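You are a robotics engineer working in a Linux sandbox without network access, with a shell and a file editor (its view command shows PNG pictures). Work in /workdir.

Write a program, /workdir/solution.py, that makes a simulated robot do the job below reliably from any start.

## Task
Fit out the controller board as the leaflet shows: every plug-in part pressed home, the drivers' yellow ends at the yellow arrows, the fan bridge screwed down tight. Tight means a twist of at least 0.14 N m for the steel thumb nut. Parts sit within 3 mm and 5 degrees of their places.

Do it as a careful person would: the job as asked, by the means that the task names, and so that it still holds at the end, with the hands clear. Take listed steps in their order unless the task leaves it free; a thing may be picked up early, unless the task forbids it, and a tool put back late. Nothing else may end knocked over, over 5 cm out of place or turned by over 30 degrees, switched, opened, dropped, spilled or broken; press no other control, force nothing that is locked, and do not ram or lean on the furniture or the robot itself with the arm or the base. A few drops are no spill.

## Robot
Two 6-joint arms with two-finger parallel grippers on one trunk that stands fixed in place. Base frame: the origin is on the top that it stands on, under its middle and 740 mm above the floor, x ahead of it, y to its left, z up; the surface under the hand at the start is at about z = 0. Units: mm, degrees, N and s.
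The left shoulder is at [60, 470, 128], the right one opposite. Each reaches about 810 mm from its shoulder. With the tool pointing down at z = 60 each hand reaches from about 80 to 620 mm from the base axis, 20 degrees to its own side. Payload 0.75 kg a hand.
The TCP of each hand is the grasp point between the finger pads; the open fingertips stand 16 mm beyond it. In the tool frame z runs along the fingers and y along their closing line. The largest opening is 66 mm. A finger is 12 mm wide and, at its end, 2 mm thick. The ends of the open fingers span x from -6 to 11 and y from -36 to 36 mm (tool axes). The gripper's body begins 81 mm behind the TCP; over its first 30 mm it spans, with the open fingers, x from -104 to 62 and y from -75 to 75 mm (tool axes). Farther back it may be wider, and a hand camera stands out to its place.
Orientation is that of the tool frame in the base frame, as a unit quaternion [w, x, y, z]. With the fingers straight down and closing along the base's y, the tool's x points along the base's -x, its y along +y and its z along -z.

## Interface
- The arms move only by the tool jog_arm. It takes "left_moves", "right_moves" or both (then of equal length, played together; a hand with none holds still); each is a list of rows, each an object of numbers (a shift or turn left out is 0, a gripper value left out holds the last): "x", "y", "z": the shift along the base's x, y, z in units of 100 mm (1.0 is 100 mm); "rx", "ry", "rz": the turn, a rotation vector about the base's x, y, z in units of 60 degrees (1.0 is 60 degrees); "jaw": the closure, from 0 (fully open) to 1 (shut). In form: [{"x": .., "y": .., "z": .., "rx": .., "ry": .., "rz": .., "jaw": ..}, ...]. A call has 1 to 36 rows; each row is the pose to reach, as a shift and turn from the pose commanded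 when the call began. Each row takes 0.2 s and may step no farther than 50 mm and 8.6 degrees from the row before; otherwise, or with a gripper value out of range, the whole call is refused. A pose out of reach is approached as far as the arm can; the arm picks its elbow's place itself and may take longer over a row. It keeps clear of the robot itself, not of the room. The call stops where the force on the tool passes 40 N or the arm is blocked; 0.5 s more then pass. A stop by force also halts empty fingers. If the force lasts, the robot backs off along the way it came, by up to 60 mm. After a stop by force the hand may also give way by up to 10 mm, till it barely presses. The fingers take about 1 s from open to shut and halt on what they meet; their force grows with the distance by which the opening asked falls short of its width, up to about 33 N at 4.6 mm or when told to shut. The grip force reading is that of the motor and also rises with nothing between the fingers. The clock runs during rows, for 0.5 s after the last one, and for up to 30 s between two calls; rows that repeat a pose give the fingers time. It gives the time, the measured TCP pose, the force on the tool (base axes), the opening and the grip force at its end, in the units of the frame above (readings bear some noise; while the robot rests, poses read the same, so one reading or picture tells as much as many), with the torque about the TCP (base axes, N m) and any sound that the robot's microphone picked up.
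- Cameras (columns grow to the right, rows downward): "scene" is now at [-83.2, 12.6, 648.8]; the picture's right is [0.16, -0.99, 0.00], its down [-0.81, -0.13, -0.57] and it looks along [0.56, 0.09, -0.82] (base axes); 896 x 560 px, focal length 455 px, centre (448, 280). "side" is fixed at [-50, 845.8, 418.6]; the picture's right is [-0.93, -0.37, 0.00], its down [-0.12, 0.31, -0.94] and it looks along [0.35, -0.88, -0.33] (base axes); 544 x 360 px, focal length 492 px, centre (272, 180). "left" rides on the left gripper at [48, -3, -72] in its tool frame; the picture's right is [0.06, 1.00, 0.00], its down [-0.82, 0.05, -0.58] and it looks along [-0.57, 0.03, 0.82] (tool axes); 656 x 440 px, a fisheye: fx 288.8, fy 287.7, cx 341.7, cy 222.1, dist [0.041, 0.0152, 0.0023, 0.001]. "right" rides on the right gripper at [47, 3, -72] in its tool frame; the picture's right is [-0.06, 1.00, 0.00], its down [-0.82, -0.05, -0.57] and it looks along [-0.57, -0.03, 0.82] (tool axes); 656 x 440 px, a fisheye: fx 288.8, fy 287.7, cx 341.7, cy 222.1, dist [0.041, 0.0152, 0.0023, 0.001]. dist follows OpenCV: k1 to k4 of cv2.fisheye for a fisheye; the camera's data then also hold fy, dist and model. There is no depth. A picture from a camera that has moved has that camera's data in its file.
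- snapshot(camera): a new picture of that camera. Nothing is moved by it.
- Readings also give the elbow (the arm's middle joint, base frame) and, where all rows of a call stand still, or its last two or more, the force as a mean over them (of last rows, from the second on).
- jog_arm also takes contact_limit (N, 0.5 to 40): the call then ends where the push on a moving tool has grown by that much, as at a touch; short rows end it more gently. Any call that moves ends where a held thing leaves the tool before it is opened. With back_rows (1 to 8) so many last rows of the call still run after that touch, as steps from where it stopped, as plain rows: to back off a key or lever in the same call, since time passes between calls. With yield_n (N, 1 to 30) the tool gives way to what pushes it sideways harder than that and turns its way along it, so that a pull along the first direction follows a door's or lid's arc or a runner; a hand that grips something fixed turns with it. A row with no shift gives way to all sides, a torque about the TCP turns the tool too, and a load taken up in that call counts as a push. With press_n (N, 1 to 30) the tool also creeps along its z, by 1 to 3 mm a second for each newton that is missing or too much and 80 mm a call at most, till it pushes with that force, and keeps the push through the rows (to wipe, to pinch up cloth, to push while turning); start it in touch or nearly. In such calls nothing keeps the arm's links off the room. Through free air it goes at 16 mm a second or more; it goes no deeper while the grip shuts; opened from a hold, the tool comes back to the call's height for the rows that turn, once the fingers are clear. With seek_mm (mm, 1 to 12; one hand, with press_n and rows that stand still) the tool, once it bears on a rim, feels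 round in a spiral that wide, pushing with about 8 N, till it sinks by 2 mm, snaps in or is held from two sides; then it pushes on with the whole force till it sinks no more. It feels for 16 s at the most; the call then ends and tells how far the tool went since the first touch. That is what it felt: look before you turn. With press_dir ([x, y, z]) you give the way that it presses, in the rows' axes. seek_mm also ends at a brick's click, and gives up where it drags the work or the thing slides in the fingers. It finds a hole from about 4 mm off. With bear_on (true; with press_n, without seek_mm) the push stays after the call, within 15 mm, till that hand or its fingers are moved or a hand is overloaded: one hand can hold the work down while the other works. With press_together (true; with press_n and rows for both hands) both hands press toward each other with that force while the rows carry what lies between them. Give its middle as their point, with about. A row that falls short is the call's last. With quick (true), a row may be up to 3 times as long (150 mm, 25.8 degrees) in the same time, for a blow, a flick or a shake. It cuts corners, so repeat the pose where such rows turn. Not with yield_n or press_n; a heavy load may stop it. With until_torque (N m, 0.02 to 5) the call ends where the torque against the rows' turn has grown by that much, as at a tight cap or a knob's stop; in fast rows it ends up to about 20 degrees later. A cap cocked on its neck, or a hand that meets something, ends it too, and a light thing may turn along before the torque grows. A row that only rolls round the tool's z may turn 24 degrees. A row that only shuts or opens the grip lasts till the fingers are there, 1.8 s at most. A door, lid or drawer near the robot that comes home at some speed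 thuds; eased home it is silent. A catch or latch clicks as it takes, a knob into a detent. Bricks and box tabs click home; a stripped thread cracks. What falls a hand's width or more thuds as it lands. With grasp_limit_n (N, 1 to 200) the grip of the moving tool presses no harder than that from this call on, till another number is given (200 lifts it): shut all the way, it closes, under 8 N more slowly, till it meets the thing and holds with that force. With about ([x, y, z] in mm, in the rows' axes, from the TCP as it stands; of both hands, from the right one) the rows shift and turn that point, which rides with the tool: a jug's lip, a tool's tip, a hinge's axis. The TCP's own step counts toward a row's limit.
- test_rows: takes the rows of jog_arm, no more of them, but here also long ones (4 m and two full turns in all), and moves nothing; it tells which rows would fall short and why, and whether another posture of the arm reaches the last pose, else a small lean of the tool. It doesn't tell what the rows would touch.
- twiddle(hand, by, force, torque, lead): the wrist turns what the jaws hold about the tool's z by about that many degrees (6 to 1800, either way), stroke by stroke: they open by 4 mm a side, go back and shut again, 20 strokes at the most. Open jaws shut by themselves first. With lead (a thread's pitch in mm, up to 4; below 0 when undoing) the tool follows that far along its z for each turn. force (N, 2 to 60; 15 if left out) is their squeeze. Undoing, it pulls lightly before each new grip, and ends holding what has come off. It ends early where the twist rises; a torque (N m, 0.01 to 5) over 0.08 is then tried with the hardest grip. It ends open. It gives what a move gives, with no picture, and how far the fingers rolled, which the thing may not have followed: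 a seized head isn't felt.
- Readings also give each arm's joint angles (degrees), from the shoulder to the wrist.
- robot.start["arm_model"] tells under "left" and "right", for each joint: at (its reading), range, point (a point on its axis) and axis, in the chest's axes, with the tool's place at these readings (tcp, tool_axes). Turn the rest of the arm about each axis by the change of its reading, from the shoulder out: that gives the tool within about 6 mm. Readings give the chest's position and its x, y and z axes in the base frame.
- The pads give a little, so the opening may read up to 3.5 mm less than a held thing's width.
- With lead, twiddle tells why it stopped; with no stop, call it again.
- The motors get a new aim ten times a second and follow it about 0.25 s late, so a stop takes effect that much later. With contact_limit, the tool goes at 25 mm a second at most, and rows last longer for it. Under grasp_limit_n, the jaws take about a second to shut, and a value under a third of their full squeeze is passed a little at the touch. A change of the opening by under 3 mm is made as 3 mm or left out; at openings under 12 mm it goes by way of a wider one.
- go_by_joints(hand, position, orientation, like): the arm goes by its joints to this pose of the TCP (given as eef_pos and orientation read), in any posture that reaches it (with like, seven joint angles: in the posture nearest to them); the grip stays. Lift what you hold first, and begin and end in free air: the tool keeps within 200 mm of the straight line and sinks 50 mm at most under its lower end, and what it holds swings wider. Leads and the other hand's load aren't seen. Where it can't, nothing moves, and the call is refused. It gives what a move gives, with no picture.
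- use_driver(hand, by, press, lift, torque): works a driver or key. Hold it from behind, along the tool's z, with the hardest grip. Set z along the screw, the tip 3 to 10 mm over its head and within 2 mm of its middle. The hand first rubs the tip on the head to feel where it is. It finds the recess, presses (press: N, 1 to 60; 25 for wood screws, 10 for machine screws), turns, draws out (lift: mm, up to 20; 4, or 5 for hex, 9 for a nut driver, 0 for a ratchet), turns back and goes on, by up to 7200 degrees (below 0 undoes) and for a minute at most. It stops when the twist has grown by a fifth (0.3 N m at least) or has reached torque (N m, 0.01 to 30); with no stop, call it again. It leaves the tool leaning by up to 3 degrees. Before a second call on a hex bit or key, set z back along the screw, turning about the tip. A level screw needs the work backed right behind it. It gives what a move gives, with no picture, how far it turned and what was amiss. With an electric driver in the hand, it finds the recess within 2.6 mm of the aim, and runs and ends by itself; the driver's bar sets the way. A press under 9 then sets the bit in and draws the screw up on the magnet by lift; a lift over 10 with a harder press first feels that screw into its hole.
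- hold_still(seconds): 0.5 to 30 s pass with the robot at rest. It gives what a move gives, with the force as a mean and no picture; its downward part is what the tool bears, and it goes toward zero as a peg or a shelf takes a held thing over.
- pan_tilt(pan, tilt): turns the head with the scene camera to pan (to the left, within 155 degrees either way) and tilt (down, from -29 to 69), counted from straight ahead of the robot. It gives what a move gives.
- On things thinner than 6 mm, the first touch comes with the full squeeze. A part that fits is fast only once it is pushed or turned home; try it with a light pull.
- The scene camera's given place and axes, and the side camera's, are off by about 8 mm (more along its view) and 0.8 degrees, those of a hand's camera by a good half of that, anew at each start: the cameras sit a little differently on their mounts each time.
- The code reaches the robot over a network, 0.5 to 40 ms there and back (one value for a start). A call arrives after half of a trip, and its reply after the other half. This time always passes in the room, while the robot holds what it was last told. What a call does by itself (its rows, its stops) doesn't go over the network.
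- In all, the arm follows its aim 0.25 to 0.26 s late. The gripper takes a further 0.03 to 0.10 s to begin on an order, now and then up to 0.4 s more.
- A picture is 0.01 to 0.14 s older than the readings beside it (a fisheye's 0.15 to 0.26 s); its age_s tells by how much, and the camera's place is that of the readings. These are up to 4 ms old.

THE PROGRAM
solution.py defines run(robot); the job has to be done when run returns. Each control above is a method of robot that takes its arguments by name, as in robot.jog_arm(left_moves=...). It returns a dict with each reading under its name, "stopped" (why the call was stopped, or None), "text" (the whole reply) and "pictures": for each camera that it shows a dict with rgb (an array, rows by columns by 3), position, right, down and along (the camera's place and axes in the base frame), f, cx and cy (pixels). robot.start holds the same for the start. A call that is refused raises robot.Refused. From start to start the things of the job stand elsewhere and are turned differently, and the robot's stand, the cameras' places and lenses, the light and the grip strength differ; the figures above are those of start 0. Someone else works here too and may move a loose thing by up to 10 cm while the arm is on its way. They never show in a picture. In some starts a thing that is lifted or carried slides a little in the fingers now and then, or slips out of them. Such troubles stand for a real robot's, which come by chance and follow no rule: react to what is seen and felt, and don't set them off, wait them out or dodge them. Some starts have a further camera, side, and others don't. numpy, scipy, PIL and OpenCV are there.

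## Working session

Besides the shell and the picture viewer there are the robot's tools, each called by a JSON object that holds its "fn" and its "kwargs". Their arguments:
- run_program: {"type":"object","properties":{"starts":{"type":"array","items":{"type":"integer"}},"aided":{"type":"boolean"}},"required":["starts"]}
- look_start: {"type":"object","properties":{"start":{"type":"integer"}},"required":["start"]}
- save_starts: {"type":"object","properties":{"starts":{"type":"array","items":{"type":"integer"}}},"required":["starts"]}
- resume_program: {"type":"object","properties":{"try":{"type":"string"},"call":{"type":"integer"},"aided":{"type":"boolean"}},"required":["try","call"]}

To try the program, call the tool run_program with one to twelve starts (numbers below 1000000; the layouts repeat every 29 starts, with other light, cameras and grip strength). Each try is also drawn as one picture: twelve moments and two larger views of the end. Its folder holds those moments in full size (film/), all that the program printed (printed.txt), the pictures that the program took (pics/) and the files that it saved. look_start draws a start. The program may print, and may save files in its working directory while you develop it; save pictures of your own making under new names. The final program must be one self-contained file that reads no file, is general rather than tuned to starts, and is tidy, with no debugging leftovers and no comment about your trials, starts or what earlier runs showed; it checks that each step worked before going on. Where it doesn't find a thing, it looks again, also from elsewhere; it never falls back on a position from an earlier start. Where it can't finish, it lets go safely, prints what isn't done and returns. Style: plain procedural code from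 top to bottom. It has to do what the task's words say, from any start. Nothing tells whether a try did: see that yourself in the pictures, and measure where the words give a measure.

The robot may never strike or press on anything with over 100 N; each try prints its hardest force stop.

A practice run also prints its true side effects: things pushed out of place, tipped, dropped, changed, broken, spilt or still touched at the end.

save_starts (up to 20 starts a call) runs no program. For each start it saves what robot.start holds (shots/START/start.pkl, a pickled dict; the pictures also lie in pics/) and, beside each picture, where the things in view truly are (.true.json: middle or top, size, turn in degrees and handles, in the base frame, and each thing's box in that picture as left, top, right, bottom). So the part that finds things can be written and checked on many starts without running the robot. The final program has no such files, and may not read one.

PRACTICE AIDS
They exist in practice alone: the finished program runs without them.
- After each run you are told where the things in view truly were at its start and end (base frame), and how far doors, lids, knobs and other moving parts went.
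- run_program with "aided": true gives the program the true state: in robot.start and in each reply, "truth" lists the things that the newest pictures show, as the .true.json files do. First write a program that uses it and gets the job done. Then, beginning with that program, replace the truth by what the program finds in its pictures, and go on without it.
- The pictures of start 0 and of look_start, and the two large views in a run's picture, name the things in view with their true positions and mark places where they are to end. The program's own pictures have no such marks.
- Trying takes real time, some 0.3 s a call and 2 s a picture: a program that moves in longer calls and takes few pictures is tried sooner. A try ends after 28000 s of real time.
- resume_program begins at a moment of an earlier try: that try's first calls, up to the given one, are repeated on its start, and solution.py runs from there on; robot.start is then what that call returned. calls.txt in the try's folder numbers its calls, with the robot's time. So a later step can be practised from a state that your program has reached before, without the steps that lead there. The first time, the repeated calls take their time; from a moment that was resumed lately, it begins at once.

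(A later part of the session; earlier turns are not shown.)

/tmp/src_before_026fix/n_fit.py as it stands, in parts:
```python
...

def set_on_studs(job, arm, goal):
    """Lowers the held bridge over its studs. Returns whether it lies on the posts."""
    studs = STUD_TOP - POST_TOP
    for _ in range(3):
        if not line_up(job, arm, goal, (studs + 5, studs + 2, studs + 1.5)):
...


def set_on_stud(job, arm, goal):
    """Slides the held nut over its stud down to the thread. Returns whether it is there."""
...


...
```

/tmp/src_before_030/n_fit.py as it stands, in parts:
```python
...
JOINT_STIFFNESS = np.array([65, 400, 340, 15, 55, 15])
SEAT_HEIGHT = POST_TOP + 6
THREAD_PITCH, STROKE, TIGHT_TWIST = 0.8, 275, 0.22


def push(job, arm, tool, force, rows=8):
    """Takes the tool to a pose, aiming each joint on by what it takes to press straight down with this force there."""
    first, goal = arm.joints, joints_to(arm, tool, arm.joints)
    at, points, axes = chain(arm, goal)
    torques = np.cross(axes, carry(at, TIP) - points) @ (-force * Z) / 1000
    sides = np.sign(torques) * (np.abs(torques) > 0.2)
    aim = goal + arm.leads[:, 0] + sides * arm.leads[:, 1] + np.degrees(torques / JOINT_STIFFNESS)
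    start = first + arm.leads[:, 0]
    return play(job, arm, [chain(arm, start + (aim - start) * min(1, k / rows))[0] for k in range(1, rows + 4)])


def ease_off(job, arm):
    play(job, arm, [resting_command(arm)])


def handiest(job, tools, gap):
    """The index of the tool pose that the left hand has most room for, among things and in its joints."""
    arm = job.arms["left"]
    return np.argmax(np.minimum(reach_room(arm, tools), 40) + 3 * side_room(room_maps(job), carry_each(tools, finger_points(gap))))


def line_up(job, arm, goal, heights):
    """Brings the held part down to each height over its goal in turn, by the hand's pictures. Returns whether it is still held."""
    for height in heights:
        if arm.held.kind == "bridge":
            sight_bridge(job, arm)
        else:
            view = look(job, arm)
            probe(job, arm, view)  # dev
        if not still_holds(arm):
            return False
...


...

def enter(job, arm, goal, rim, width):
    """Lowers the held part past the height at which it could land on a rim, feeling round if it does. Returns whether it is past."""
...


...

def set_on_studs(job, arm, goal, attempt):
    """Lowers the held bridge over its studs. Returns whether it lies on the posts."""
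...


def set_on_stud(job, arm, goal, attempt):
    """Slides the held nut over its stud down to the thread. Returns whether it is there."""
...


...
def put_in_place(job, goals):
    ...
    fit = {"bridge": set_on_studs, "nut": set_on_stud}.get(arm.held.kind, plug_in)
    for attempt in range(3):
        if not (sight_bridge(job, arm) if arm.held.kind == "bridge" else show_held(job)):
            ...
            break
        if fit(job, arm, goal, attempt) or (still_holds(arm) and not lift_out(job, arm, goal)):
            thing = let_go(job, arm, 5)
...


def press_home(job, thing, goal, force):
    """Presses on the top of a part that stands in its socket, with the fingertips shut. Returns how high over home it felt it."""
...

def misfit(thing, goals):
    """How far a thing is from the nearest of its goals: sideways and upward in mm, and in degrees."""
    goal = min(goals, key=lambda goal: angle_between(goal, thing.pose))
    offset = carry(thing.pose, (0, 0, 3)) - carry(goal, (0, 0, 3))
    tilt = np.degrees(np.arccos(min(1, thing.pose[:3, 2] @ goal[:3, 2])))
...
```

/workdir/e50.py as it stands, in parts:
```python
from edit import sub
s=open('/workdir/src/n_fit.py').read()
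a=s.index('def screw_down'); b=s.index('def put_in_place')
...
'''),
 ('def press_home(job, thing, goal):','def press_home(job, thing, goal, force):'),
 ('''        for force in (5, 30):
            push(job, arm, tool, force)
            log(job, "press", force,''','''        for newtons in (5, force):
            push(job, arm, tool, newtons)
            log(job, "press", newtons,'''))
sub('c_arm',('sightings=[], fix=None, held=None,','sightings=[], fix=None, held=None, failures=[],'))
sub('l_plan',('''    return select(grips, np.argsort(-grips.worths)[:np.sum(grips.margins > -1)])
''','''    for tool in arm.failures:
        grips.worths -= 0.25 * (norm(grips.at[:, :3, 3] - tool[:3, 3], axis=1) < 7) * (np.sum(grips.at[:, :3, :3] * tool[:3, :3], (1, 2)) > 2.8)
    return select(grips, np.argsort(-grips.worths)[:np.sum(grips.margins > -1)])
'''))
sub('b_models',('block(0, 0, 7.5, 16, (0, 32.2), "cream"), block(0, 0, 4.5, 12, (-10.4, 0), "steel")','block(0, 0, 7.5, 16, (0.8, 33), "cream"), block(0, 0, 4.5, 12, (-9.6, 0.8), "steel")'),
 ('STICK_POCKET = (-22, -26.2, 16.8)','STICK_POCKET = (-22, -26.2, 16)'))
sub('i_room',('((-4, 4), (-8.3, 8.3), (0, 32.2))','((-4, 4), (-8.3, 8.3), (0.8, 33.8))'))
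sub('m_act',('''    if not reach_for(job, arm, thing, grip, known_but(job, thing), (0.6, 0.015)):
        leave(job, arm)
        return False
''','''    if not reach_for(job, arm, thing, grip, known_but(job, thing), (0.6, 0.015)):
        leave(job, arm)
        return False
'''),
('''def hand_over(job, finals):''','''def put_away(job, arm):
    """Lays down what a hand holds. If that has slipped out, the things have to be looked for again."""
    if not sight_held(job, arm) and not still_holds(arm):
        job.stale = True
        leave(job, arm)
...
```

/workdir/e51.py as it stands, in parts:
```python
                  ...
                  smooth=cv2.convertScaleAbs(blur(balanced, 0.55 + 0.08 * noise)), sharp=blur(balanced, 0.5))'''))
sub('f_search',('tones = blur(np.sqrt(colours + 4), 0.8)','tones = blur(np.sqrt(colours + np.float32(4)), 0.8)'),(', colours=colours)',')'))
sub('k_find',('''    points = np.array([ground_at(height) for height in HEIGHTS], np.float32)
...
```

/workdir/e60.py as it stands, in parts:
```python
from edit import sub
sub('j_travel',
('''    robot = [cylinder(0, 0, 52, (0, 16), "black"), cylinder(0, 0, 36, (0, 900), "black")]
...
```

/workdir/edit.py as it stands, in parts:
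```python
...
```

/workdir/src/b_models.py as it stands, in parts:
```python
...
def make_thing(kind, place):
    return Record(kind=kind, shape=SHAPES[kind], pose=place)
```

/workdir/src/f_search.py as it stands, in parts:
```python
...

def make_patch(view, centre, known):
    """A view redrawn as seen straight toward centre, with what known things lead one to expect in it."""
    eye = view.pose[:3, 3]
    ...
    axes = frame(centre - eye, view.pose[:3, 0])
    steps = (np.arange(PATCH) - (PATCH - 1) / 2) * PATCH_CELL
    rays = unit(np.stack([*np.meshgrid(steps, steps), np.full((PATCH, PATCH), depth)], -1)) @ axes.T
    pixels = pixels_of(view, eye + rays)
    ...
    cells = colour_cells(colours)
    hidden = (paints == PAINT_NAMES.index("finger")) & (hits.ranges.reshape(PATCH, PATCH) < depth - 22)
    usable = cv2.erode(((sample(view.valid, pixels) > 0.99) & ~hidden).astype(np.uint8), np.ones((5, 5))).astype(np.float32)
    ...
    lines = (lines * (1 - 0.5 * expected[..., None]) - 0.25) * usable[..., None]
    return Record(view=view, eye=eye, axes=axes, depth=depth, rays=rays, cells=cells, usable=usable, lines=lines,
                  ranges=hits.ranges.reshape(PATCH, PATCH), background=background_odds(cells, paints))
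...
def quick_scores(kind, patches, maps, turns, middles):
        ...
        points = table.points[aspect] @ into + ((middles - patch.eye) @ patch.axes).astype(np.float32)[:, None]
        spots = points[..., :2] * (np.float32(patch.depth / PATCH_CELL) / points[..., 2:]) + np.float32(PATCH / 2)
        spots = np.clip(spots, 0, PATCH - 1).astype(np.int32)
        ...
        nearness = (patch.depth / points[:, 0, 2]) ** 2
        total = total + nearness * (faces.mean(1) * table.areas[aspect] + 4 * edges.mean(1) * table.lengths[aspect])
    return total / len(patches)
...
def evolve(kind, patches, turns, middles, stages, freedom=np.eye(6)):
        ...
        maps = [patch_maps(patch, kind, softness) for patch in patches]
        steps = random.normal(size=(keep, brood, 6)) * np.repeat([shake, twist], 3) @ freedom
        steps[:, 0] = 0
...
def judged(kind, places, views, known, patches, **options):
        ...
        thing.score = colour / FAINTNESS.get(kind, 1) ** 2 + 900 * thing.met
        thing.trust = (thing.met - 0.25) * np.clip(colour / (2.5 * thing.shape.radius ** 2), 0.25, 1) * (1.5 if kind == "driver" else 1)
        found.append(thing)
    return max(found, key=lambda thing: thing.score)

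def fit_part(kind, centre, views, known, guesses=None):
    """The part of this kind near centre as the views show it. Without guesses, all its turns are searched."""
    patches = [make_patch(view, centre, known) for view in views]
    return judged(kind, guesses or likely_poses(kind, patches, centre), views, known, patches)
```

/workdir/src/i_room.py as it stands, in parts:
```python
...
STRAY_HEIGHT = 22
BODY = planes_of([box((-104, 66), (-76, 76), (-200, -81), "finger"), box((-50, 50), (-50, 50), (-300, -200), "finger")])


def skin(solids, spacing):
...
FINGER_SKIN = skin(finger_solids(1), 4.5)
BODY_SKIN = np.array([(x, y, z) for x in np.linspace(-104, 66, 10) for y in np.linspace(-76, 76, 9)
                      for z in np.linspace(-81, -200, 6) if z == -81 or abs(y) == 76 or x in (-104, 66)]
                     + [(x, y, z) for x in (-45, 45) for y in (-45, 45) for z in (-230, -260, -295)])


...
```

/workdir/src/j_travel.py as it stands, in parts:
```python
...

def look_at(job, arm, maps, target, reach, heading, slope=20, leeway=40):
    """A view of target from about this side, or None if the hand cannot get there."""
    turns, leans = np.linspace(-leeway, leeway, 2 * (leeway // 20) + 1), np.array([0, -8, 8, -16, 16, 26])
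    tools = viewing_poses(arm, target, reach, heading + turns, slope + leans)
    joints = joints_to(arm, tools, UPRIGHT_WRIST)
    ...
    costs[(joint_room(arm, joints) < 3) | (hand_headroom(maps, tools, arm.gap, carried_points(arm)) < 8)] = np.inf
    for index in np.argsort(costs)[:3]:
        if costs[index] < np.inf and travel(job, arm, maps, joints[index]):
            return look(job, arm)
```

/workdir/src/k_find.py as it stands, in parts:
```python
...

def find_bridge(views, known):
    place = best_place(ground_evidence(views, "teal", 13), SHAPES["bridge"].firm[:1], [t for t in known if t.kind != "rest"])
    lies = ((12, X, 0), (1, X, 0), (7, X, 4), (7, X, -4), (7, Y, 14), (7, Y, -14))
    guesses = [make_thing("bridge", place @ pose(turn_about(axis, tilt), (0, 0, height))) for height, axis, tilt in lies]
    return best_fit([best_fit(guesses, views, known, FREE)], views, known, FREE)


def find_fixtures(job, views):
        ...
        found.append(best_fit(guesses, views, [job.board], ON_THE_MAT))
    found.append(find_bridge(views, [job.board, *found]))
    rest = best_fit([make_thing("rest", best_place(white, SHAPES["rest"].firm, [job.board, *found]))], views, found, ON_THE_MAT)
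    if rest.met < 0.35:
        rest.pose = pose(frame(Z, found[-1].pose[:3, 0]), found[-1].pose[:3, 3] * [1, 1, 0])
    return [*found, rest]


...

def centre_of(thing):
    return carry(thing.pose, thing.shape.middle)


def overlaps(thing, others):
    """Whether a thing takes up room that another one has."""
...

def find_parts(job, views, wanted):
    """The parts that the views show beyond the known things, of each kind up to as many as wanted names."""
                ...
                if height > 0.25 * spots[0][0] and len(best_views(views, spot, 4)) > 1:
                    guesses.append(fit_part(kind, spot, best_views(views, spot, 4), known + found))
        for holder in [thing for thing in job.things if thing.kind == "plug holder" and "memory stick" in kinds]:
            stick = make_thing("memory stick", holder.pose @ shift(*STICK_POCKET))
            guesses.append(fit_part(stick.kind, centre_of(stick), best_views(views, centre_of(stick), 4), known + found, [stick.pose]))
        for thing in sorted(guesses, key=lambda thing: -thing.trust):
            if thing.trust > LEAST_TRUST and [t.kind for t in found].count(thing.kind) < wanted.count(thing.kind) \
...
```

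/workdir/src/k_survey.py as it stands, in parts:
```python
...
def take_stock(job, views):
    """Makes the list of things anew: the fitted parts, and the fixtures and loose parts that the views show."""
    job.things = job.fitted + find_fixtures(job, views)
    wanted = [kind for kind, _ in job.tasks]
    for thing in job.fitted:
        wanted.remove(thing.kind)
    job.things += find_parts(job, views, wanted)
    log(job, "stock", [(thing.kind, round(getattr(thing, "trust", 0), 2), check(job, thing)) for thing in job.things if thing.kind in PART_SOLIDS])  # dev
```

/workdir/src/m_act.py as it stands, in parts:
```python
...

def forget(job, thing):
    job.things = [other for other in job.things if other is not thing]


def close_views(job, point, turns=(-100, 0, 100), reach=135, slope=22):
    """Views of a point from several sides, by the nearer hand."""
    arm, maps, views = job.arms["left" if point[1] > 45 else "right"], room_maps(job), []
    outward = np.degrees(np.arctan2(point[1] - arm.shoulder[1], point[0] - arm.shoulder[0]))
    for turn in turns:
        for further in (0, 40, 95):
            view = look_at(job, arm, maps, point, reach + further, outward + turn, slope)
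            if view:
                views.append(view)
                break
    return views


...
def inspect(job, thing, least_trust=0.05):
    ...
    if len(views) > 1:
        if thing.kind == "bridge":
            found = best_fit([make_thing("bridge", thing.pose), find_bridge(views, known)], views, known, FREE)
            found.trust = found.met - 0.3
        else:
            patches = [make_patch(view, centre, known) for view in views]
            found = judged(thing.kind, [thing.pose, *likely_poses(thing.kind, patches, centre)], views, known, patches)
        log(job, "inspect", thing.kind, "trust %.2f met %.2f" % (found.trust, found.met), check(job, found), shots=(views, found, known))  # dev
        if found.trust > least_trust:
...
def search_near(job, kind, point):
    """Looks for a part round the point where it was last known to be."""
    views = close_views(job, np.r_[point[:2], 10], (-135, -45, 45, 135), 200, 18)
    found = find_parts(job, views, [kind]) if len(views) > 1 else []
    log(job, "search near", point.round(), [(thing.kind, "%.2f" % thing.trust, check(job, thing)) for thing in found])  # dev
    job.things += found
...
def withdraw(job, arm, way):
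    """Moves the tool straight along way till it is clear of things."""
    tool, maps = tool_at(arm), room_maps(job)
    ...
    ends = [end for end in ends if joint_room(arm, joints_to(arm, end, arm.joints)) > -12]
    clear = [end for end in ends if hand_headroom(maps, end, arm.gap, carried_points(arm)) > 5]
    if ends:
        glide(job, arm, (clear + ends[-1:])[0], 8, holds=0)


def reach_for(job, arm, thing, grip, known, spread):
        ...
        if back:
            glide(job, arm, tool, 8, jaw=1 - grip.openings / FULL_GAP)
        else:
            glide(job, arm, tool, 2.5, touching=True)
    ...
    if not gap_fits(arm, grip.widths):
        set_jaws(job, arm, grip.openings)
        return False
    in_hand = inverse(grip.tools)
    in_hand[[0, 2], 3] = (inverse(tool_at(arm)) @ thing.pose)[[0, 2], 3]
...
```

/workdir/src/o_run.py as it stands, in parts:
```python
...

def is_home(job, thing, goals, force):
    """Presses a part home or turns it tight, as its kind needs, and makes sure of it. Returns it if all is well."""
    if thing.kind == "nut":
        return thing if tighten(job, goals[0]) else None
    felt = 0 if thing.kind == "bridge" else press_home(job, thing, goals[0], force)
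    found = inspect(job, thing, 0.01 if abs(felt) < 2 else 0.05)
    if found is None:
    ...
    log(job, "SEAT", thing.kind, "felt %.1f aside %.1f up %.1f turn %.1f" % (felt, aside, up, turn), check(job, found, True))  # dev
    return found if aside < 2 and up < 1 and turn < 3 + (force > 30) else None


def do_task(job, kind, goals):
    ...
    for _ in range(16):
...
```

```bash
cd /workdir && rm -rf /tmp/src_b && cp -r src /tmp/src_b && grep -h "SEAT" runs/029_start*/log.txt | cut -d' ' -f3- | sed 's/true.*//' | awk '{k=$1; if($2!="felt") k=k $2; for(i=1;i<=NF;i++){if($i=="up")u=$(i+1); if($i=="turn")t=$(i+1); if($i=="aside")a=$(i+1)}; s[k]=s[k] " " u "/" t "/" a} END{for(k in s) print k, s[k]}'; sed -n 135,242p src/a_geometry.py
```

```text
greenplug  0.6/3.2/0.5 -0.0/0.7/0.2 -0.1/1.0/0.1 0.2/0.6/0.2 0.1/1.0/0.3 0.0/0.9/0.2 -0.1/0.6/0.3 -0.2/0.9/0.2 0.0/0.7/0.1
orangeplug  0.2/1.4/0.1 0.4/0.1/0.2 0.3/0.6/0.3 0.2/1.3/0.2 0.3/1.0/0.3 0.2/1.1/0.2
bluefuse  0.1/0.6/0.2 -0.1/0.8/0.1 0.8/2.6/0.6 0.2/1.4/0.1 0.0/0.5/0.1 0.1/0.8/0.1 0.1/1.2/0.2 0.1/1.0/0.1
driver  0.7/5.5/0.5 0.3/2.2/0.3 0.4/4.0/0.2 0.1/0.8/0.1 0.9/4.6/0.5 0.8/2.9/0.4 -0.3/1.2/0.1 0.0/0.6/0.1 0.1/0.5/0.1 0.0/0.5/0.1 0.1/1.0/0.1 0.0/0.5/0.2 1.0/5.1/0.6 0.1/0.4/0.2 0.2/1.5/0.3 0.5/2.5/0.2 0.1/1.1/0.1 0.0/0.5/0.1 -0.0/0.5/0.0 -0.0/0.9/0.1 0.7/4.9/0.6 0.1/0.7/0.1 0.1/0.6/0.2 0.1/0.4/0.2 0.1/1.3/0.2 0.1/1.1/0.2 0.1/1.0/0.2 0.2/1.3/0.1 0.0/1.0/0.1 0.0/0.2/0.1 0.2/0.9/0.1 0.0/0.7/0.1 -0.1/0.3/0.0 0.0/0.1/0.1 0.1/1.2/0.2
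relay  1.9/5.6/1.3 0.9/3.7/0.6 0.0/0.5/0.2 0.0/0.7/0.2 0.3/1.2/0.3 2.0/6.3/1.5 0.9/3.6/0.7 0.7/3.8/0.6 0.0/1.2/0.2 0.2/1.1/0.2
redfuse  0.6/2.8/0.4 -0.1/0.5/0.2 0.3/0.3/0.2 0.5/2.0/0.2 0.2/0.7/0.3 0.7/0.6/0.1 0.2/0.8/0.2 0.2/0.7/0.1
memorystick  3.3/3.5/1.4 2.5/5.7/1.0 1.7/5.4/0.8 -0.0/1.0/0.2 0.1/0.6/0.1 0.1/1.0/0.1 0.1/0.3/0.2 -0.1/0.9/0.2 0.1/0.4/0.2 7.9/50.5/2.8 0.1/0.2/0.2
blackplug  0.5/2.0/0.3 0.4/1.6/0.2 0.6/4.1/0.6 0.4/2.0/0.3 0.1/2.4/0.2 0.5/2.0/0.3 0.4/2.8/0.5 0.4/0.9/0.2 0.3/2.2/0.4
bridge  -0.2/0.2/0.3 -0.3/0.1/0.6 -0.1/0.0/0.9 -0.1/0.3/0.7 -0.1/0.3/0.5 -0.1/0.3/0.6 -0.2/0.1/0.4
        a, b = np.meshgrid((np.arange(u) + 0.5) / u, (np.arange(v) + 0.5) / v)
        a, b = a.reshape(-1, 1), b.reshape(-1, 1)
        points = (1 - b) * ((1 - a) * face[0] + a * face[1]) + b * ((1 - a) * face[3] + a * face[2])
    else:
        middle = face.mean(0)
        rings = max(1, round(norm(face[0] - middle) / spacing))
        points = np.concatenate([middle + np.sqrt((k + 0.5) / rings) * (face - middle) for k in range(rings)])
    area = norm(np.cross(face - face[0], np.roll(face, -1, 0) - face[0]).sum(0)) / 2
    return points, np.full(len(points), area / len(points))


def in_batches(function, size, *columns):
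    """Applies a function to long arrays a part at a time, to spare memory."""
    return np.concatenate([function(*(column[k:k + size] for column in columns)) for k in range(0, len(columns[0]) or 1, size)])


def clearance(bounds, points):
    """About how far each point lies outside the nearest solid; below zero inside."""
    if len(points) > 20000:
        return in_batches(lambda some: clearance(bounds, some), 20000, points)
    planes = bounds.planes
    heights = np.asarray(points, np.float32) @ planes[:, :, :3].reshape(-1, 3).T - planes[:, :, 3].ravel()
    return heights.reshape(len(points), *planes.shape[:2]).max(2).min(1)


def make_shape(solids, spacing):
    """Gathers solids into a shape, with samples of its edges about spacing apart."""
    seen = [s for s in solids if s.role != "hull"]
    firm = [s for s in solids if s.role != "mark"]
    shape = Record(solids=seen, firm=firm, seen=planes_of(seen), bulk=planes_of(firm),
                   paints=np.array([PAINT_NAMES.index(s.paint) for s in seen]),
                   corners=np.concatenate([np.r_[s.lower, s.upper] for s in firm]))
    shape.middle = (shape.corners.min(0) + shape.corners.max(0)) / 2
    shape.radius = norm(shape.corners - shape.middle, axis=1).max() + 0.5
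    rows = []
    for index, solid in enumerate(seen):
        for a, b, face_a, face_b, rounded in solid_faces(solid)[1]:
            length = norm(b - a)
            if length > 0.4:
                count = max(1, round(length / spacing))
                for k in range(count):
                    rows.append([*(a + (b - a) * (k + 0.5) / count), *unit(b - a), length / count,
                                 index, face_a, face_b, rounded])
    rows = np.array(rows)
    rows = rows[clearance(shape.seen, rows[:, :3]) > -0.02]
    shape.edges = Record(points=rows[:, :3], tangents=rows[:, 3:6], lengths=rows[:, 6], solids=rows[:, 7].astype(int),
                         faces=rows[:, 8:10].astype(int), rounded=rows[:, 10] > 0)
    shape.boldness = np.where(shape.paints == PAINT_NAMES.index("gold"), 0.2, 1.0)[shape.edges.solids]
    return shape


def cast(bounds, eye, rays):
    """Where unit rays from the eye first meet the solids: range, solid and face (inf, -1, 0 for a miss)."""
    offsets = (bounds.middles - eye).astype(np.float32)
    rays = rays.astype(np.float32)
    along = rays @ offsets.T
    ray, solid = np.nonzero(np.sum(offsets ** 2, 1) - along * np.abs(along) < bounds.radii ** 2)
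    ranges, solids, faces = np.full(len(rays), np.inf), np.full(len(rays), -1), np.zeros(len(rays), int)
    slope = np.einsum("nfk,nk->nf", bounds.planes[solid, :, :3], rays[ray]) + 1e-9
    reach = (bounds.planes[:, :, 3] - bounds.planes[:, :, :3] @ eye).astype(np.float32)[solid] / slope
    entries = np.where(slope < 0, reach, -np.inf)
    face = entries.argmax(1)
    entry = entries[np.arange(len(face)), face]
    hit = np.nonzero((entry > 0) & (entry < np.where(slope > 0, reach, np.inf).min(1)))[0]
    hit = hit[np.argsort(-entry[hit])]
    ranges[ray[hit]], solids[ray[hit]], faces[ray[hit]] = entry[hit], solid[hit], face[hit]
    return ranges, solids, faces


# ---------------------------------------------------------------- cameras

def project(lens, points):
    """Pixels of points given in a camera's frame."""
    radius = np.hypot(points[..., 0], points[..., 1]) + 1e-9
    if lens.dist is None:
        scale = 1 / np.maximum(points[..., 2], 1e-3)
    else:
        angle = np.arctan2(radius, points[..., 2])
        scale = angle * np.polyval([*lens.dist[::-1], 1], np.minimum(angle, 1.6) ** 2) / radius
    return points[..., :2] * scale[..., None] * lens.focal + lens.centre


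def pixel_rays(lens, pixels):
    flat = (np.asarray(pixels, float) - lens.centre) / lens.focal
    radius = norm(flat, axis=-1, keepdims=True) + 1e-9
    angle = np.arctan(radius) if lens.dist is None else radius
    if lens.dist is not None:
        for _ in range(12):
            angle = radius / np.polyval([*lens.dist[::-1], 1], angle ** 2)
    return np.concatenate([flat / radius * np.sin(angle), np.cos(angle)], -1)


def pixels_of(view, points):
    return project(view.lens, (points - view.pose[:3, 3]) @ view.pose[:3, :3])


def sample(image, pixels, outside=0):
    """The image at pixels of any array shape, by linear interpolation."""
    flat = np.asarray(pixels, np.float32).reshape(-1, 2)
    count = len(flat)
    padded = np.zeros((count // 512 + 1, 512, 2), np.float32)
    padded.reshape(-1, 2)[:count] = flat
    values = cv2.remap(image, padded, None, cv2.INTER_LINEAR, borderValue=(outside,) * 4)
    return values.reshape(-1, *image.shape[2:])[:count].reshape(*np.shape(pixels)[:-1], *image.shape[2:])


def blur(image, sigma):
    return cv2.GaussianBlur(image, (0, 0), sigma)
```

```bash
cd /workdir && cat > e61.py <<'E'
from edit import sub
sub('i_room',
('''BODY = planes_of([box((-104, 66), (-76, 76), (-200, -81), "finger"), box((-50, 50), (-50, 50), (-300, -200), "finger")])
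''','''BODY = planes_of([box((-104, 66), (-76, 76), (-200, -81), "finger"), box((-50, 50), (-50, 50), (-300, -200), "finger")])
BODY_OUTLINE = [(66, -40), (66, 40), (34, 76), (-44, 76), (-104, 52), (-104, -52), (-44, -76), (34, -76)]
'''),
('''BODY_SKIN = np.array([(x, y, z) for x in np.linspace(-104, 66, 10) for y in np.linspace(-76, 76, 9)
                      for z in np.linspace(-81, -200, 6) if z == -81 or abs(y) == 76 or x in (-104, 66)]
                     + [(x, y, z) for x in (-45, 45) for y in (-45, 45) for z in (-230, -260, -295)])
''','''BODY_SKIN = np.r_[skin([prism(BODY_OUTLINE, (-81, -205), "finger"), box((-45, 45), (-45, 45), (-225, -300), "finger")], 20),
                  [(x, y, -81) for x in np.linspace(-84, 46, 8) for y in np.linspace(-50, 50, 6)], [(48, 0, -70)]]
'''))
sub('j_travel',
('''def look_at(job, arm, maps, target, reach, heading, slope=20, leeway=40):
    """A view of target from about this side, or None if the hand cannot get there."""
    turns, leans = np.linspace(-leeway, leeway, 2 * (leeway // 20) + 1), np.array([0, -8, 8, -16, 16, 26])
''','''def look_at(job, arm, maps, target, reach, heading, slope=20, earlier=()):
    """A view of target from about this side, unlike some earlier ones, or None if the hand cannot get there."""
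    turns, leans = np.linspace(-40, 40, 5), np.array([0, -8, 8, -16, 16, 26])
'''),
('''    for index in np.argsort(costs)[:3]:
''','''    for view in earlier:
        costs[norm(unit((tools @ arm.mount)[:, :3, 3] - target) - unit(view.pose[:3, 3] - target), axis=1) < 0.25] = np.inf
    for index in np.argsort(costs)[:3]:
'''))
sub('m_act',
('''    """Views of a point from several sides, by the nearer hand."""
    arm, maps, views = job.arms["left" if point[1] > 45 else "right"], room_maps(job), []
    outward = np.degrees(np.arctan2(point[1] - arm.shoulder[1], point[0] - arm.shoulder[0]))
    for turn in turns:
        for further in (0, 40, 95):
            view = look_at(job, arm, maps, point, reach + further, outward + turn, slope)
            if view:
                views.append(view)
                break
    return views
''','''    """Views of a point from several sides, by the nearer hand. Other sides and the other hand make up for those not to be had."""
    arms, maps, views = sorted(job.arms.values(), key=lambda arm: (45 - point[1]) * arm.shoulder[1]), room_maps(job), []
    for number, (arm, turn) in enumerate(itertools.product(arms, (*turns, -50, 50, -160, 160))):
        if number >= len(turns) and len(views) > 2:
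            break
        outward = np.degrees(np.arctan2(point[1] - arm.shoulder[1], point[0] - arm.shoulder[0]))
        for further in (0, 40, 95):
            view = look_at(job, arm, maps, point, reach + further, outward + turn, slope, views)
            if view:
                views.append(view)
                break
    return views
'''),
('''        if thing.kind == "bridge":
            found = best_fit([make_thing("bridge", thing.pose), find_bridge(views, known)], views, known, FREE)
            found.trust = found.met - 0.3
        else:
            patches = [make_patch(view, centre, known) for view in views]
            found = judged(thing.kind, [thing.pose, *likely_poses(thing.kind, patches, centre)], views, known, patches)
''','''        found = find_bridge(views, known, [thing.pose]) if thing.kind == "bridge" else fit_part(thing.kind, centre, views, known, [thing.pose])
'''),
('''    views = close_views(job, np.r_[point[:2], 10], (-135, -45, 45, 135), 200, 18)
    found = find_parts(job, views, [kind]) if len(views) > 1 else []
''','''    views, found = close_views(job, np.r_[point[:2], 10], (-135, -45, 45, 135), 230 if kind == "bridge" else 200, 18), []
    if len(views) > 1:
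        found = [find_bridge(views, known_but(job))] if kind == "bridge" else find_parts(job, views, [kind])
        found = [thing for thing in found if thing.trust > LEAST_TRUST]
'''),
('''    """Moves the tool straight along way till it is clear of things."""''','''    """Moves the tool straight along way till it is clear of things. Returns whether it got there."""'''),
('''    clear = [end for end in ends if hand_headroom(maps, end, arm.gap, carried_points(arm)) > 5]
    if ends:
        glide(job, arm, (clear + ends[-1:])[0], 8, holds=0)
''','''    clear = [end for end in ends if hand_headroom(maps, end, arm.gap, carried_points(arm)) > 11] + ends[-1:]
    return bool(clear) and not glide(job, arm, clear[0], 8, holds=1, touching=True)["stopped"] and norm(tip_miss(arm, clear[0])) < 10
'''),
('''            glide(job, arm, tool, 8, jaw=1 - grip.openings / FULL_GAP)
''','''            set_jaws(job, arm, grip.openings)
            glide(job, arm, tool, 8)
'''),
('''        forget(job, thing)
        withdraw(job, arm, Z)
        if still_holds(arm):
            return True
        job.things.append(thing)
    leave(job, arm)
''','''        forget(job, thing)
        gripped = tool_at(arm)
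        if withdraw(job, arm, Z) and still_holds(arm):
            return True
        log(job, "lift failed", arm.gap)  # dev
        if still_holds(arm):
            glide(job, arm, gripped, 4, touching=True)
            set_jaws(job, arm, grip.openings)
        job.things.append(thing)
    leave(job, arm)
'''))
sub('f_search',
('''def make_patch(view, centre, known):
    """A view redrawn as seen straight toward centre, with what known things lead one to expect in it."""''',
'''def make_patch(view, centre, known, scale=1):
    """A view redrawn as seen straight toward centre, with what known things lead one to expect in it."""'''),
('''* PATCH_CELL
    rays''','''* PATCH_CELL * scale
    rays'''),
('''hits.ranges.reshape(PATCH, PATCH) < depth - 22)''','''hits.ranges.reshape(PATCH, PATCH) < depth - 22 * scale)'''),
('''    return Record(view=view, eye=eye,''','''    return Record(scale=scale, eye=eye,'''),
('''np.float32(patch.depth / PATCH_CELL)''','''np.float32(patch.depth / PATCH_CELL / patch.scale)'''),
('''+ 4 * edges.mean(1)''','''+ 4 * patch.scale * edges.mean(1)'''),
('''np.repeat([shake, twist], 3) @ freedom''','''np.repeat([shake * patches[0].scale, twist], 3) @ freedom'''),
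('''        thing.trust = (thing.met - 0.25) * np.clip(colour / (2.5 * thing.shape.radius ** 2), 0.25, 1) * (1.5 if kind == "driver" else 1)
''','''        thing.colour = colour / (2.5 * (thing.shape.radius / patches[0].scale) ** 2)
        thing.trust = (thing.met - 0.25) * np.clip(thing.colour, 0.25, 1) * (1.5 if kind == "driver" else 1)
'''),
('''def fit_part(kind, centre, views, known, guesses=None):
    """The part of this kind near centre as the views show it. Without guesses, all its turns are searched."""
    patches = [make_patch(view, centre, known) for view in views]
    return judged(kind, guesses or likely_poses(kind, patches, centre), views, known, patches)
''','''def rests(thing, known):
    """Whether a part lies on something, without its body being sunk into anything."""
    points = carry(thing.pose, thing.shape.edges.points)
    near = [other for other in known if norm(centre_of(other) - centre_of(thing)) < other.shape.radius + thing.shape.radius]
    gaps = np.min([points[:, 2]] + [clearance(other.shape.bulk, carry(inverse(other.pose), points)) for other in near], 0)
    return gaps.min() < 2.5 and np.quantile(gaps[thing.shape.edges.points[:, 2] >= 0], 0.03) > -2.5


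def fit_part(kind, centre, views, known, guesses=(), least_colour=-np.inf):
    """The part of this kind that lies near centre, as the views show it. A poor fit is searched round if its colours speak for it."""
    patches = [make_patch(view, centre, known, 4 if kind == "bridge" else 1) for view in views]
    found = judged(kind, [*guesses, *likely_poses(kind, patches, centre)], views, known, patches)
    if found.met < 0.55 and found.colour > least_colour:
        middle = found.shape.middle
        flips = [found.pose @ shift(*middle) @ pose(turn_about(axis, 180)) @ shift(*-middle) for axis in (X, Y)]
        nearby = [place for first in (found.pose, *flips, *guesses) for place in nearby_poses(kind, patches, first)[:3]]
        found = judged(kind, [found.pose, *nearby], views, known, patches)
    if not rests(found, known):
        found.trust *= 0.4
    return found
'''))
sub('k_find',
('''def centre_of(thing):
    return carry(thing.pose, thing.shape.middle)


''',''),
('''def find_bridge(views, known):
    place = best_place(ground_evidence(views, "teal", 13), SHAPES["bridge"].firm[:1], [t for t in known if t.kind != "rest"])
    lies = ((12, X, 0), (1, X, 0), (7, X, 4), (7, X, -4), (7, Y, 14), (7, Y, -14))
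    guesses = [make_thing("bridge", place @ pose(turn_about(axis, tilt), (0, 0, height))) for height, axis, tilt in lies]
    return best_fit([best_fit(guesses, views, known, FREE)], views, known, FREE)
''','''def find_bridge(views, known, guesses=()):
    """The bridge, lying about level on its rest or the mat, or else in any way where most of its paint shows."""
    plate = SHAPES["bridge"].firm[:1]
    place = best_place(ground_evidence(views, "teal", 13), plate, [thing for thing in known if thing.kind != "rest"])
    lies = ((12, X, 0), (1, X, 0), (7, X, 4), (7, X, -4), (7, Y, 14), (7, Y, -14))
    guesses = [*guesses, *(place @ pose(turn_about(axis, tilt), (0, 0, height)) for height, axis, tilt in lies)]
    found = [best_fit([make_thing("bridge", guess) for guess in guesses], views, known, FREE)]
    if found[0].met < 0.45:
        centre = best_place(ground_evidence(views, "teal", 26), plate)[:3, 3] + 28 * Z
        if best_views(views, centre, 4):
            found.append(fit_part("bridge", centre, best_views(views, centre, 4), known))
    bridge = best_fit(found, views, known, FREE)
    bridge.trust = bridge.met - 0.3
    return bridge
'''),
('''    found.append(find_bridge(views, [job.board, *found]))
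    rest = best_fit([make_thing("rest", best_place(white, SHAPES["rest"].firm, [job.board, *found]))], views, found, ON_THE_MAT)
    if rest.met < 0.35:
        rest.pose = pose(frame(Z, found[-1].pose[:3, 0]), found[-1].pose[:3, 3] * [1, 1, 0])
    return [*found, rest]
''','''    if not any(thing.kind == "bridge" for thing in job.fitted):
        found.append(find_bridge(views, [job.board, *job.fitted, *found]))
    rest = best_fit([make_thing("rest", best_place(white, SHAPES["rest"].firm, [job.board, *found]))], views, found, ON_THE_MAT)
    if rest.met < 0.35:
        under = make_thing("rest", pose(frame(Z, found[-1].pose[:3, 0]), found[-1].pose[:3, 3] * [1, 1, 0]))
        rest = next((thing for thing in job.things if thing.kind == "rest"), under)
    return [*found, rest]
'''),
('''                    guesses.append(fit_part(kind, spot, best_views(views, spot, 4), known + found))
        for holder in [thing for thing in job.things if thing.kind == "plug holder" and "memory stick" in kinds]:
            stick = make_thing("memory stick", holder.pose @ shift(*STICK_POCKET))
            guesses.append(fit_part(stick.kind, centre_of(stick), best_views(views, centre_of(stick), 4), known + found, [stick.pose]))
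''','''                    guesses.append(fit_part(kind, spot, best_views(views, spot, 4), known + found, least_colour=0.5))
        if "memory stick" in kinds:
            guesses += sticks_in_holders(views, known + found)
'''),
('''def find_parts(job, views, wanted):''','''def sticks_in_holders(views, known):
    """The stick as it would stand in its pocket. It hardly shows against the holder, so a faint outline counts for more there."""
    sticks = []
    for holder in [thing for thing in known if thing.kind == "plug holder"]:
        place = holder.pose @ shift(*STICK_POCKET)
        centre = carry(place, SHAPES["memory stick"].middle)
        near = best_views(views, centre, 4)
        if len(near) > 1:
            sticks.append(judged("memory stick", [place], near, known, [make_patch(view, centre, known) for view in near]))
            sticks[-1].trust += 0.04
    return sticks


def find_parts(job, views, wanted):'''))
sub('b_models',
('''    return Record(kind=kind, shape=SHAPES[kind], pose=place)
''','''    return Record(kind=kind, shape=SHAPES[kind], pose=place)


def centre_of(thing):
    return carry(thing.pose, thing.shape.middle)
'''))
sub('k_survey',
('''    job.things = job.fitted + find_fixtures(job, views)
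    wanted = [kind for kind, _ in job.tasks]
    for thing in job.fitted:
        wanted.remove(thing.kind)
    job.things += find_parts(job, views, wanted)
''','''    job.things = job.fitted + find_fixtures(job, views)
    wanted = [kind for kind, _ in job.tasks]
    for thing in job.fitted:
        wanted.remove(thing.kind)
    job.things += find_parts(job, views, wanted)
'''))
s=open('src/n_fit.py').read()
a=s.index('def push('); b=s.index('def ease_off')
s=s[:a]+'''def push(job, arm, tool, force, rows=8):
    """Takes the tool to a pose, aiming each joint on by what it takes to press against this force there."""
    first, goal = arm.joints, joints_to(arm, tool, arm.joints)
    at, points, axes = chain(arm, goal)
    torques = np.cross(axes, carry(at, TIP) - points) @ -force / 1000
    sides = np.sign(torques) * (np.abs(torques) > 0.2)
    aim = goal + arm.leads[:, 0] + sides * arm.leads[:, 1] + np.degrees(torques / JOINT_STIFFNESS)
    start = first + arm.leads[:, 0]
    reply = play(job, arm, [chain(arm, start + (aim - start) * min(1, k / rows))[0] for k in range(1, rows + 4)])
    open("push.txt", "a").write(repr([np.round(v, 3).tolist() for v in (force, aim - arm.joints, arm.leads[:, 0], arm.joints, reply["left_contact_force"], reply["left_torque"])]) + "\\n")  # dev
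    return reply


def bear_down(job, arm, tool):
    """Presses the fingertips down toward a pose, harder step by step and evening out the sideways push, till they go no deeper."""
    asked, last = 12.0 * Z, np.inf
    for _ in range(8):
        reply = push(job, arm, tool, asked)
        miss, felt = tip_miss(arm, tool), np.array(reply[arm.hand + "_contact_force"])
        log(job, "push %.0f" % asked[2], miss, "F", felt, "asked", asked, "gap", arm.gap, sounds(job))  # dev
        if reply["stopped"] or felt[2] > HARDEST_PUSH or miss[2] < -2.5 or (miss[2] < 1.2 and last - miss[2] < 0.15 and felt[2] > 20):
            break
        asked[2] += np.clip(1.2 * (HARDEST_PUSH + 1 - felt[2]), 3, 10)
        asked[:2] += np.clip(0.8 * (miss[:2] - felt[:2]), -5, 5)
        last = miss[2]
    ease_off(job, arm)


'''+s[b:]
a=s.index('def enter('); b=s.index('def set_on_studs')
s=s[:a]+'''def enter(job, arm, goal, rim, width, nudge=0):
    """Lowers the held part past the height at which it could land on a rim, feeling round if it does. Returns whether it is past."""
    if lower(job, arm, goal, rim - 4) > rim - 2 and nudge:
        push(job, arm, shift(0, 0, rim - 4) @ goal @ inverse(arm.held.in_hand), nudge * Z)
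        log(job, "nudged", part_miss(arm, goal), job.reply["left_contact_force"])  # dev
    if part_miss(arm, goal)[2] > rim - 2:
        play(job, arm, [arm.command] * 10, press_n=10, seek_mm=width, press_dir=[0, 0, -1])
        look(job, arm)
        log(job, "looked", part_miss(arm, goal))  # dev
    miss = part_miss(arm, goal)
    return still_holds(arm) and miss[2] < rim - 1.5 and norm(miss[:2]) < 3.5


def plug_in(job, arm, goal):
    """Pushes the held part into its socket. Returns whether it is in."""
    pins = -arm.held.shape.corners[:, 2].min()
    if not line_up(job, arm, goal, (pins + 4, pins + 1.2)) or not enter(job, arm, goal, pins, 3, 4):
        return False
    bear_down(job, arm, shift(*(0.5 * part_miss(arm, goal) * [1, 1, 0])) @ goal @ inverse(arm.held.in_hand))
    look(job, arm)
    log(job, "pushed", part_miss(arm, goal))  # dev
    return part_miss(arm, goal)[2] < pins - 2.2


'''+s[b:]
a=s.index('def press_home('); b=s.index('def misfit')
s=s[:a]+'''def press_home(job, thing, goal):
    """Presses on the top of a part that stands in its socket, with the fingertips shut. Returns how high over home it felt it."""
    arm, top, reach = job.arms["left"], GRIP_BLOCKS[thing.kind][0][2][1], 0.3 * np.ptp(thing.shape.corners[:, :2], axis=0)
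    high_side = np.r_[np.clip(90 * thing.pose[2, :2], -reach, reach), top]
    turns = [turn_about(Z, angle) @ frame(-Z, tool_at(arm)[:3, 0]) for angle in (0, 45, -45, 90, -90, 135, -135, 180)]
    tools = np.array([pose(turn, carry(thing.pose, high_side) - turn @ TIP) for turn in turns])
    tool, height = tools[handiest(job, shift(0, 0, 4) @ tools, 0)], np.inf
    if hover(job, arm, room_maps(job), shift(0, 0, 8) @ tool, Z):
        set_jaws(job, arm, 0)
        look(job, arm)
        glide(job, arm, shift(0, 0, 4) @ tool, 8)
        settle(job, arm, shift(0, 0, 4) @ tool, 0.6, 2)
        glide(job, arm, shift(0, 0, -1) @ tool, 1.5, touching=True)
        tool = pose(tool[:3, :3], carry(goal, high_side) - tool[:3, :3] @ TIP)
        bear_down(job, arm, tool)
        height = tip_miss(arm, tool)[2]
        log(job, "eased %.1f" % height, tip_miss(arm, tool), "F", job.reply["left_contact_force"])  # dev
        leave(job, arm)
    return height


def nearest_goal(thing, goals):
    return min(goals, key=lambda goal: angle_between(goal, thing.pose))


'''+s[b:]
open('src/n_fit.py','w').write(s)
sub('n_fit',
('def set_on_studs(job, arm, goal, attempt):','def set_on_studs(job, arm, goal):'),
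('def set_on_stud(job, arm, goal, attempt):','def set_on_stud(job, arm, goal):'),
('    for attempt in range(3):','    for _ in range(3):'),
('fit(job, arm, goal, attempt) or','fit(job, arm, goal) or'),
('''    goal = min(goals, key=lambda goal: angle_between(goal, thing.pose))
    offset''','''    goal = nearest_goal(thing, goals)
    offset'''),
('''SEAT_HEIGHT = POST_TOP + 6
''','''SEAT_HEIGHT, HARDEST_PUSH = POST_TOP + 6, 32
'''),
('''            view = look(job, arm)
            probe(job, arm, view)  # dev
        if not still_holds''','''            look(job, arm)
        if not still_holds'''))
sub('o_run',
('''def is_home(job, thing, goals, force):
    """Presses a part home or turns it tight, as its kind needs, and makes sure of it. Returns it if all is well."""''',
'''def is_home(job, thing, goals, checks):
    """Turns a nut tight, or looks whether a part is home, pressing it first if it was not at earlier checks. Returns it if all is well."""'''),
('''    felt = 0 if thing.kind == "bridge" else press_home(job, thing, goals[0], force)
''','''    felt = press_home(job, thing, nearest_goal(thing, goals)) if checks and thing.kind != "bridge" else 0
'''),
('''    return found if aside < 2 and up < 1 and turn < 3 + (force > 30) else None
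''','''    return found if aside < 2 and up < 0.45 + 0.12 * checks and turn < 2.5 + 0.5 * checks else None
'''),
('''    left, presses = job.arms["left"], 0
    for _ in range(16):''','''    left, checks = job.arms["left"], 0
    for _ in range(20):'''),
('''            presses = 0
''','''            checks = 0
'''),
('''        elif placed and presses < 3:
            thing = is_home(job, placed[0], goals, 28 + 3 * presses)
            presses += 1
''','''        elif placed and checks < 5:
            thing = is_home(job, placed[0], goals, checks)
            checks += 1
'''))
E
python3 e61.py && timeout 300 python3 t60.py 2>&1 | cut -c1-170; python3 -c "
from dev import *
print(len(BODY_SKIN))"
```

```text
driver [368. 391.  11.] axes z [-0.48 -0.87 -0.11]
left 55 slant ok 460 reach 460 body 160 finger 235 207 both 100 best finger with body 3.0 best body with finger 41.3
left 70 slant ok 1065 reach 1065 body 160 finger 255 227 both 100 best finger with body 3.0 best body with finger 41.3
right 55 460 unreachable -99.0
right 70 1065 unreachable -99.0
('left', True, np.float64(0.8490040392976309), np.float64(29.463467545500972)) 0.8143110275268555
30 53.75841902563528 -0.6958846930926477 None 0.17850255966186523
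50 50.14359804725245 13.74603230585619 [array([ -3.82, -68.56,  95.36,  21.75,  75.86, -59.14]), array([ -3.82, -63.56,  95.36,  21.75,  75.86, -59.14])] 0.09195423126220
75 45.61116538436053 20.030652956113528 [array([ -5.16, -69.25,  91.64,  21.  ,  80.39, -58.55]), array([ -5.16, -64.25,  91.64,  21.  ,  80.39, -58.55])] 0.0810205936431
100 41.0586024713829 29.757793747972414 [array([ -6.45, -64.56,  87.52,  20.42,  84.95, -58.01])] 0.0165255069732666
driver [205. 386.  13.] axes z [-0.26 -0.89 -0.38]
left 55 slant ok 538 reach 442 body 0 finger 395 377 both 0 best finger with body -99.0 best body with finger -24.4
left 70 slant ok 887 reach 753 body 0 finger 397 378 both 0 best finger with body -99.0 best body with finger -24.4
right 55 538 unreachable -99.0
right 70 887 unreachable -99.0
None 0.5332505702972412
287
```

```bash
cd /workdir && cat > t61.py <<'E'
from xp import *
job,more=pickle.load(open('runs/029_start6/ck/293.pkl','rb')); job.surroundings=surroundings(job,job.board.pose)
t=more['thing']; maps=room_maps(job,t); arm=job.arms['left']; g=grips_of('driver'); at=t.pose@g.tools
s=slants(at); room=reach_room(arm,at); k=np.nonzero((s<55))[0]
seen=set()
for i in k:
    key=tuple(at[i,:3,:3].round(2).ravel())
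    if key in seen: continue
    seen.add(key)
    P=carry(at[i],BODY_SKIN); Q=carry(at[i]@shift(0,0,-50),BODY_SKIN)
    d=lambda P:(norm(P[P[:,2]<175][:,:2]-arm.shoulder[:2],axis=1)).min(initial=999)
    print('slant %.0f'%s[i],'z',at[i,:3,2].round(2),'x',at[i,:3,0].round(2),'room %.0f'%room[i],'body %.0f %.0f'%(headroom(maps[2],P),headroom(maps[-1],Q)),'dist %.0f %.0f'%(d(P),d(Q)),joints_to(arm,at[i],UPRIGHT_WRIST).round())
print(arm.limits)
E
timeout 300 python3 t61.py; python3 - <<'E'
import json,glob
for s in (6,):
    for f in glob.glob('/workdir/shots/%d/pics/*scene*.true.json'%s):
        d=json.load(open(f)); d=d if isinstance(d,list) else d.get('things',d)
        print([(o['name'],o['centre']) for o in d if 'driver' in o['name']])
E
```

```text
slant 55 z [ 0.67  0.47 -0.57] x [-0.26 -0.58 -0.77] room -3 body -89 -43 dist 63 66 [  94.  -74.  144.  -47.   68. -177.]
slant 55 z [ 0.67  0.47 -0.57] x [0.26 0.58 0.77] room 24 body -28 -21 dist 69 87 [ 94. -72. 143. -47.  67.   4.]
slant 41 z [ 0.58  0.3  -0.76] x [-0.43 -0.68 -0.6 ] room 4 body -92 -55 dist 52 52 [ 87. -91. 149. -47.  60. 171.]
slant 41 z [ 0.58  0.3  -0.76] x [0.43 0.68 0.6 ] room 18 body -90 -53 dist 59 62 [ 88. -89. 149. -47.  59.  -7.]
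slant 28 z [ 0.45  0.12 -0.89] x [-0.56 -0.73 -0.38] room 14 body -93 -56 dist 41 40 [  72. -107.  153.  -41.   49.  148.]
slant 28 z [ 0.45  0.12 -0.89] x [0.56 0.73 0.38] room 14 body -92 -55 dist 42 42 [  74. -106.  153.  -41.   48.  -30.]
slant 17 z [ 0.29 -0.08 -0.95] x [-0.66 -0.74 -0.14] room 13 body -92 -47 dist 37 42 [  46. -116.  154.  -17.   38.  102.]
slant 17 z [ 0.29 -0.08 -0.95] x [0.66 0.74 0.14] room 13 body -92 -49 dist 43 42 [  49. -116.  154.  -18.   38.  -74.]
slant 17 z [ 0.11 -0.26 -0.96] x [-0.71 -0.69  0.11] room 15 body -87 -44 dist 45 44 [  17. -112.  152.   16.   41.   48.]
slant 17 z [ 0.11 -0.26 -0.96] x [ 0.71  0.69 -0.11] room 15 body -87 -41 dist 41 40 [  19. -113.  152.   16.   42. -130.]
slant 39 z [-0.26 -0.58 -0.77] x [-0.67 -0.47  0.57] room 28 body -57 -55 dist 99 115 [-11. -82. 139.  31.  64.   6.]
slant 39 z [-0.26 -0.58 -0.77] x [ 0.67  0.47 -0.57] room 1 body 9 -5 dist 75 85 [ -11.  -83.  139.   31.   65. -174.]
slant 53 z [-0.43 -0.68 -0.6 ] x [-0.58 -0.3   0.76] room 35 body -85 -98 dist 119 146 [-14. -68. 132.  31.  74.  -0.]
slant 53 z [-0.43 -0.68 -0.6 ] x [ 0.58  0.3  -0.76] room -5 body -39 -47 dist 89 111 [-14. -70. 133.  31.  75. 180.]
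[[-175.    175.  ]
 [-182.82   -8.82]
 [  -9.21  166.79]
 [-174.99  175.01]
 [-105.04  125.96]
 [-174.88  175.12]]
[('stepper driver', [202.0, 389.0, 13.0]), ('stepper driver', [165.0, 205.0, 12.0]), ('stepper driver', [356.0, 352.0, 14.0]), ('stepper driver', [374.0, 292.0, 11.0])]
```

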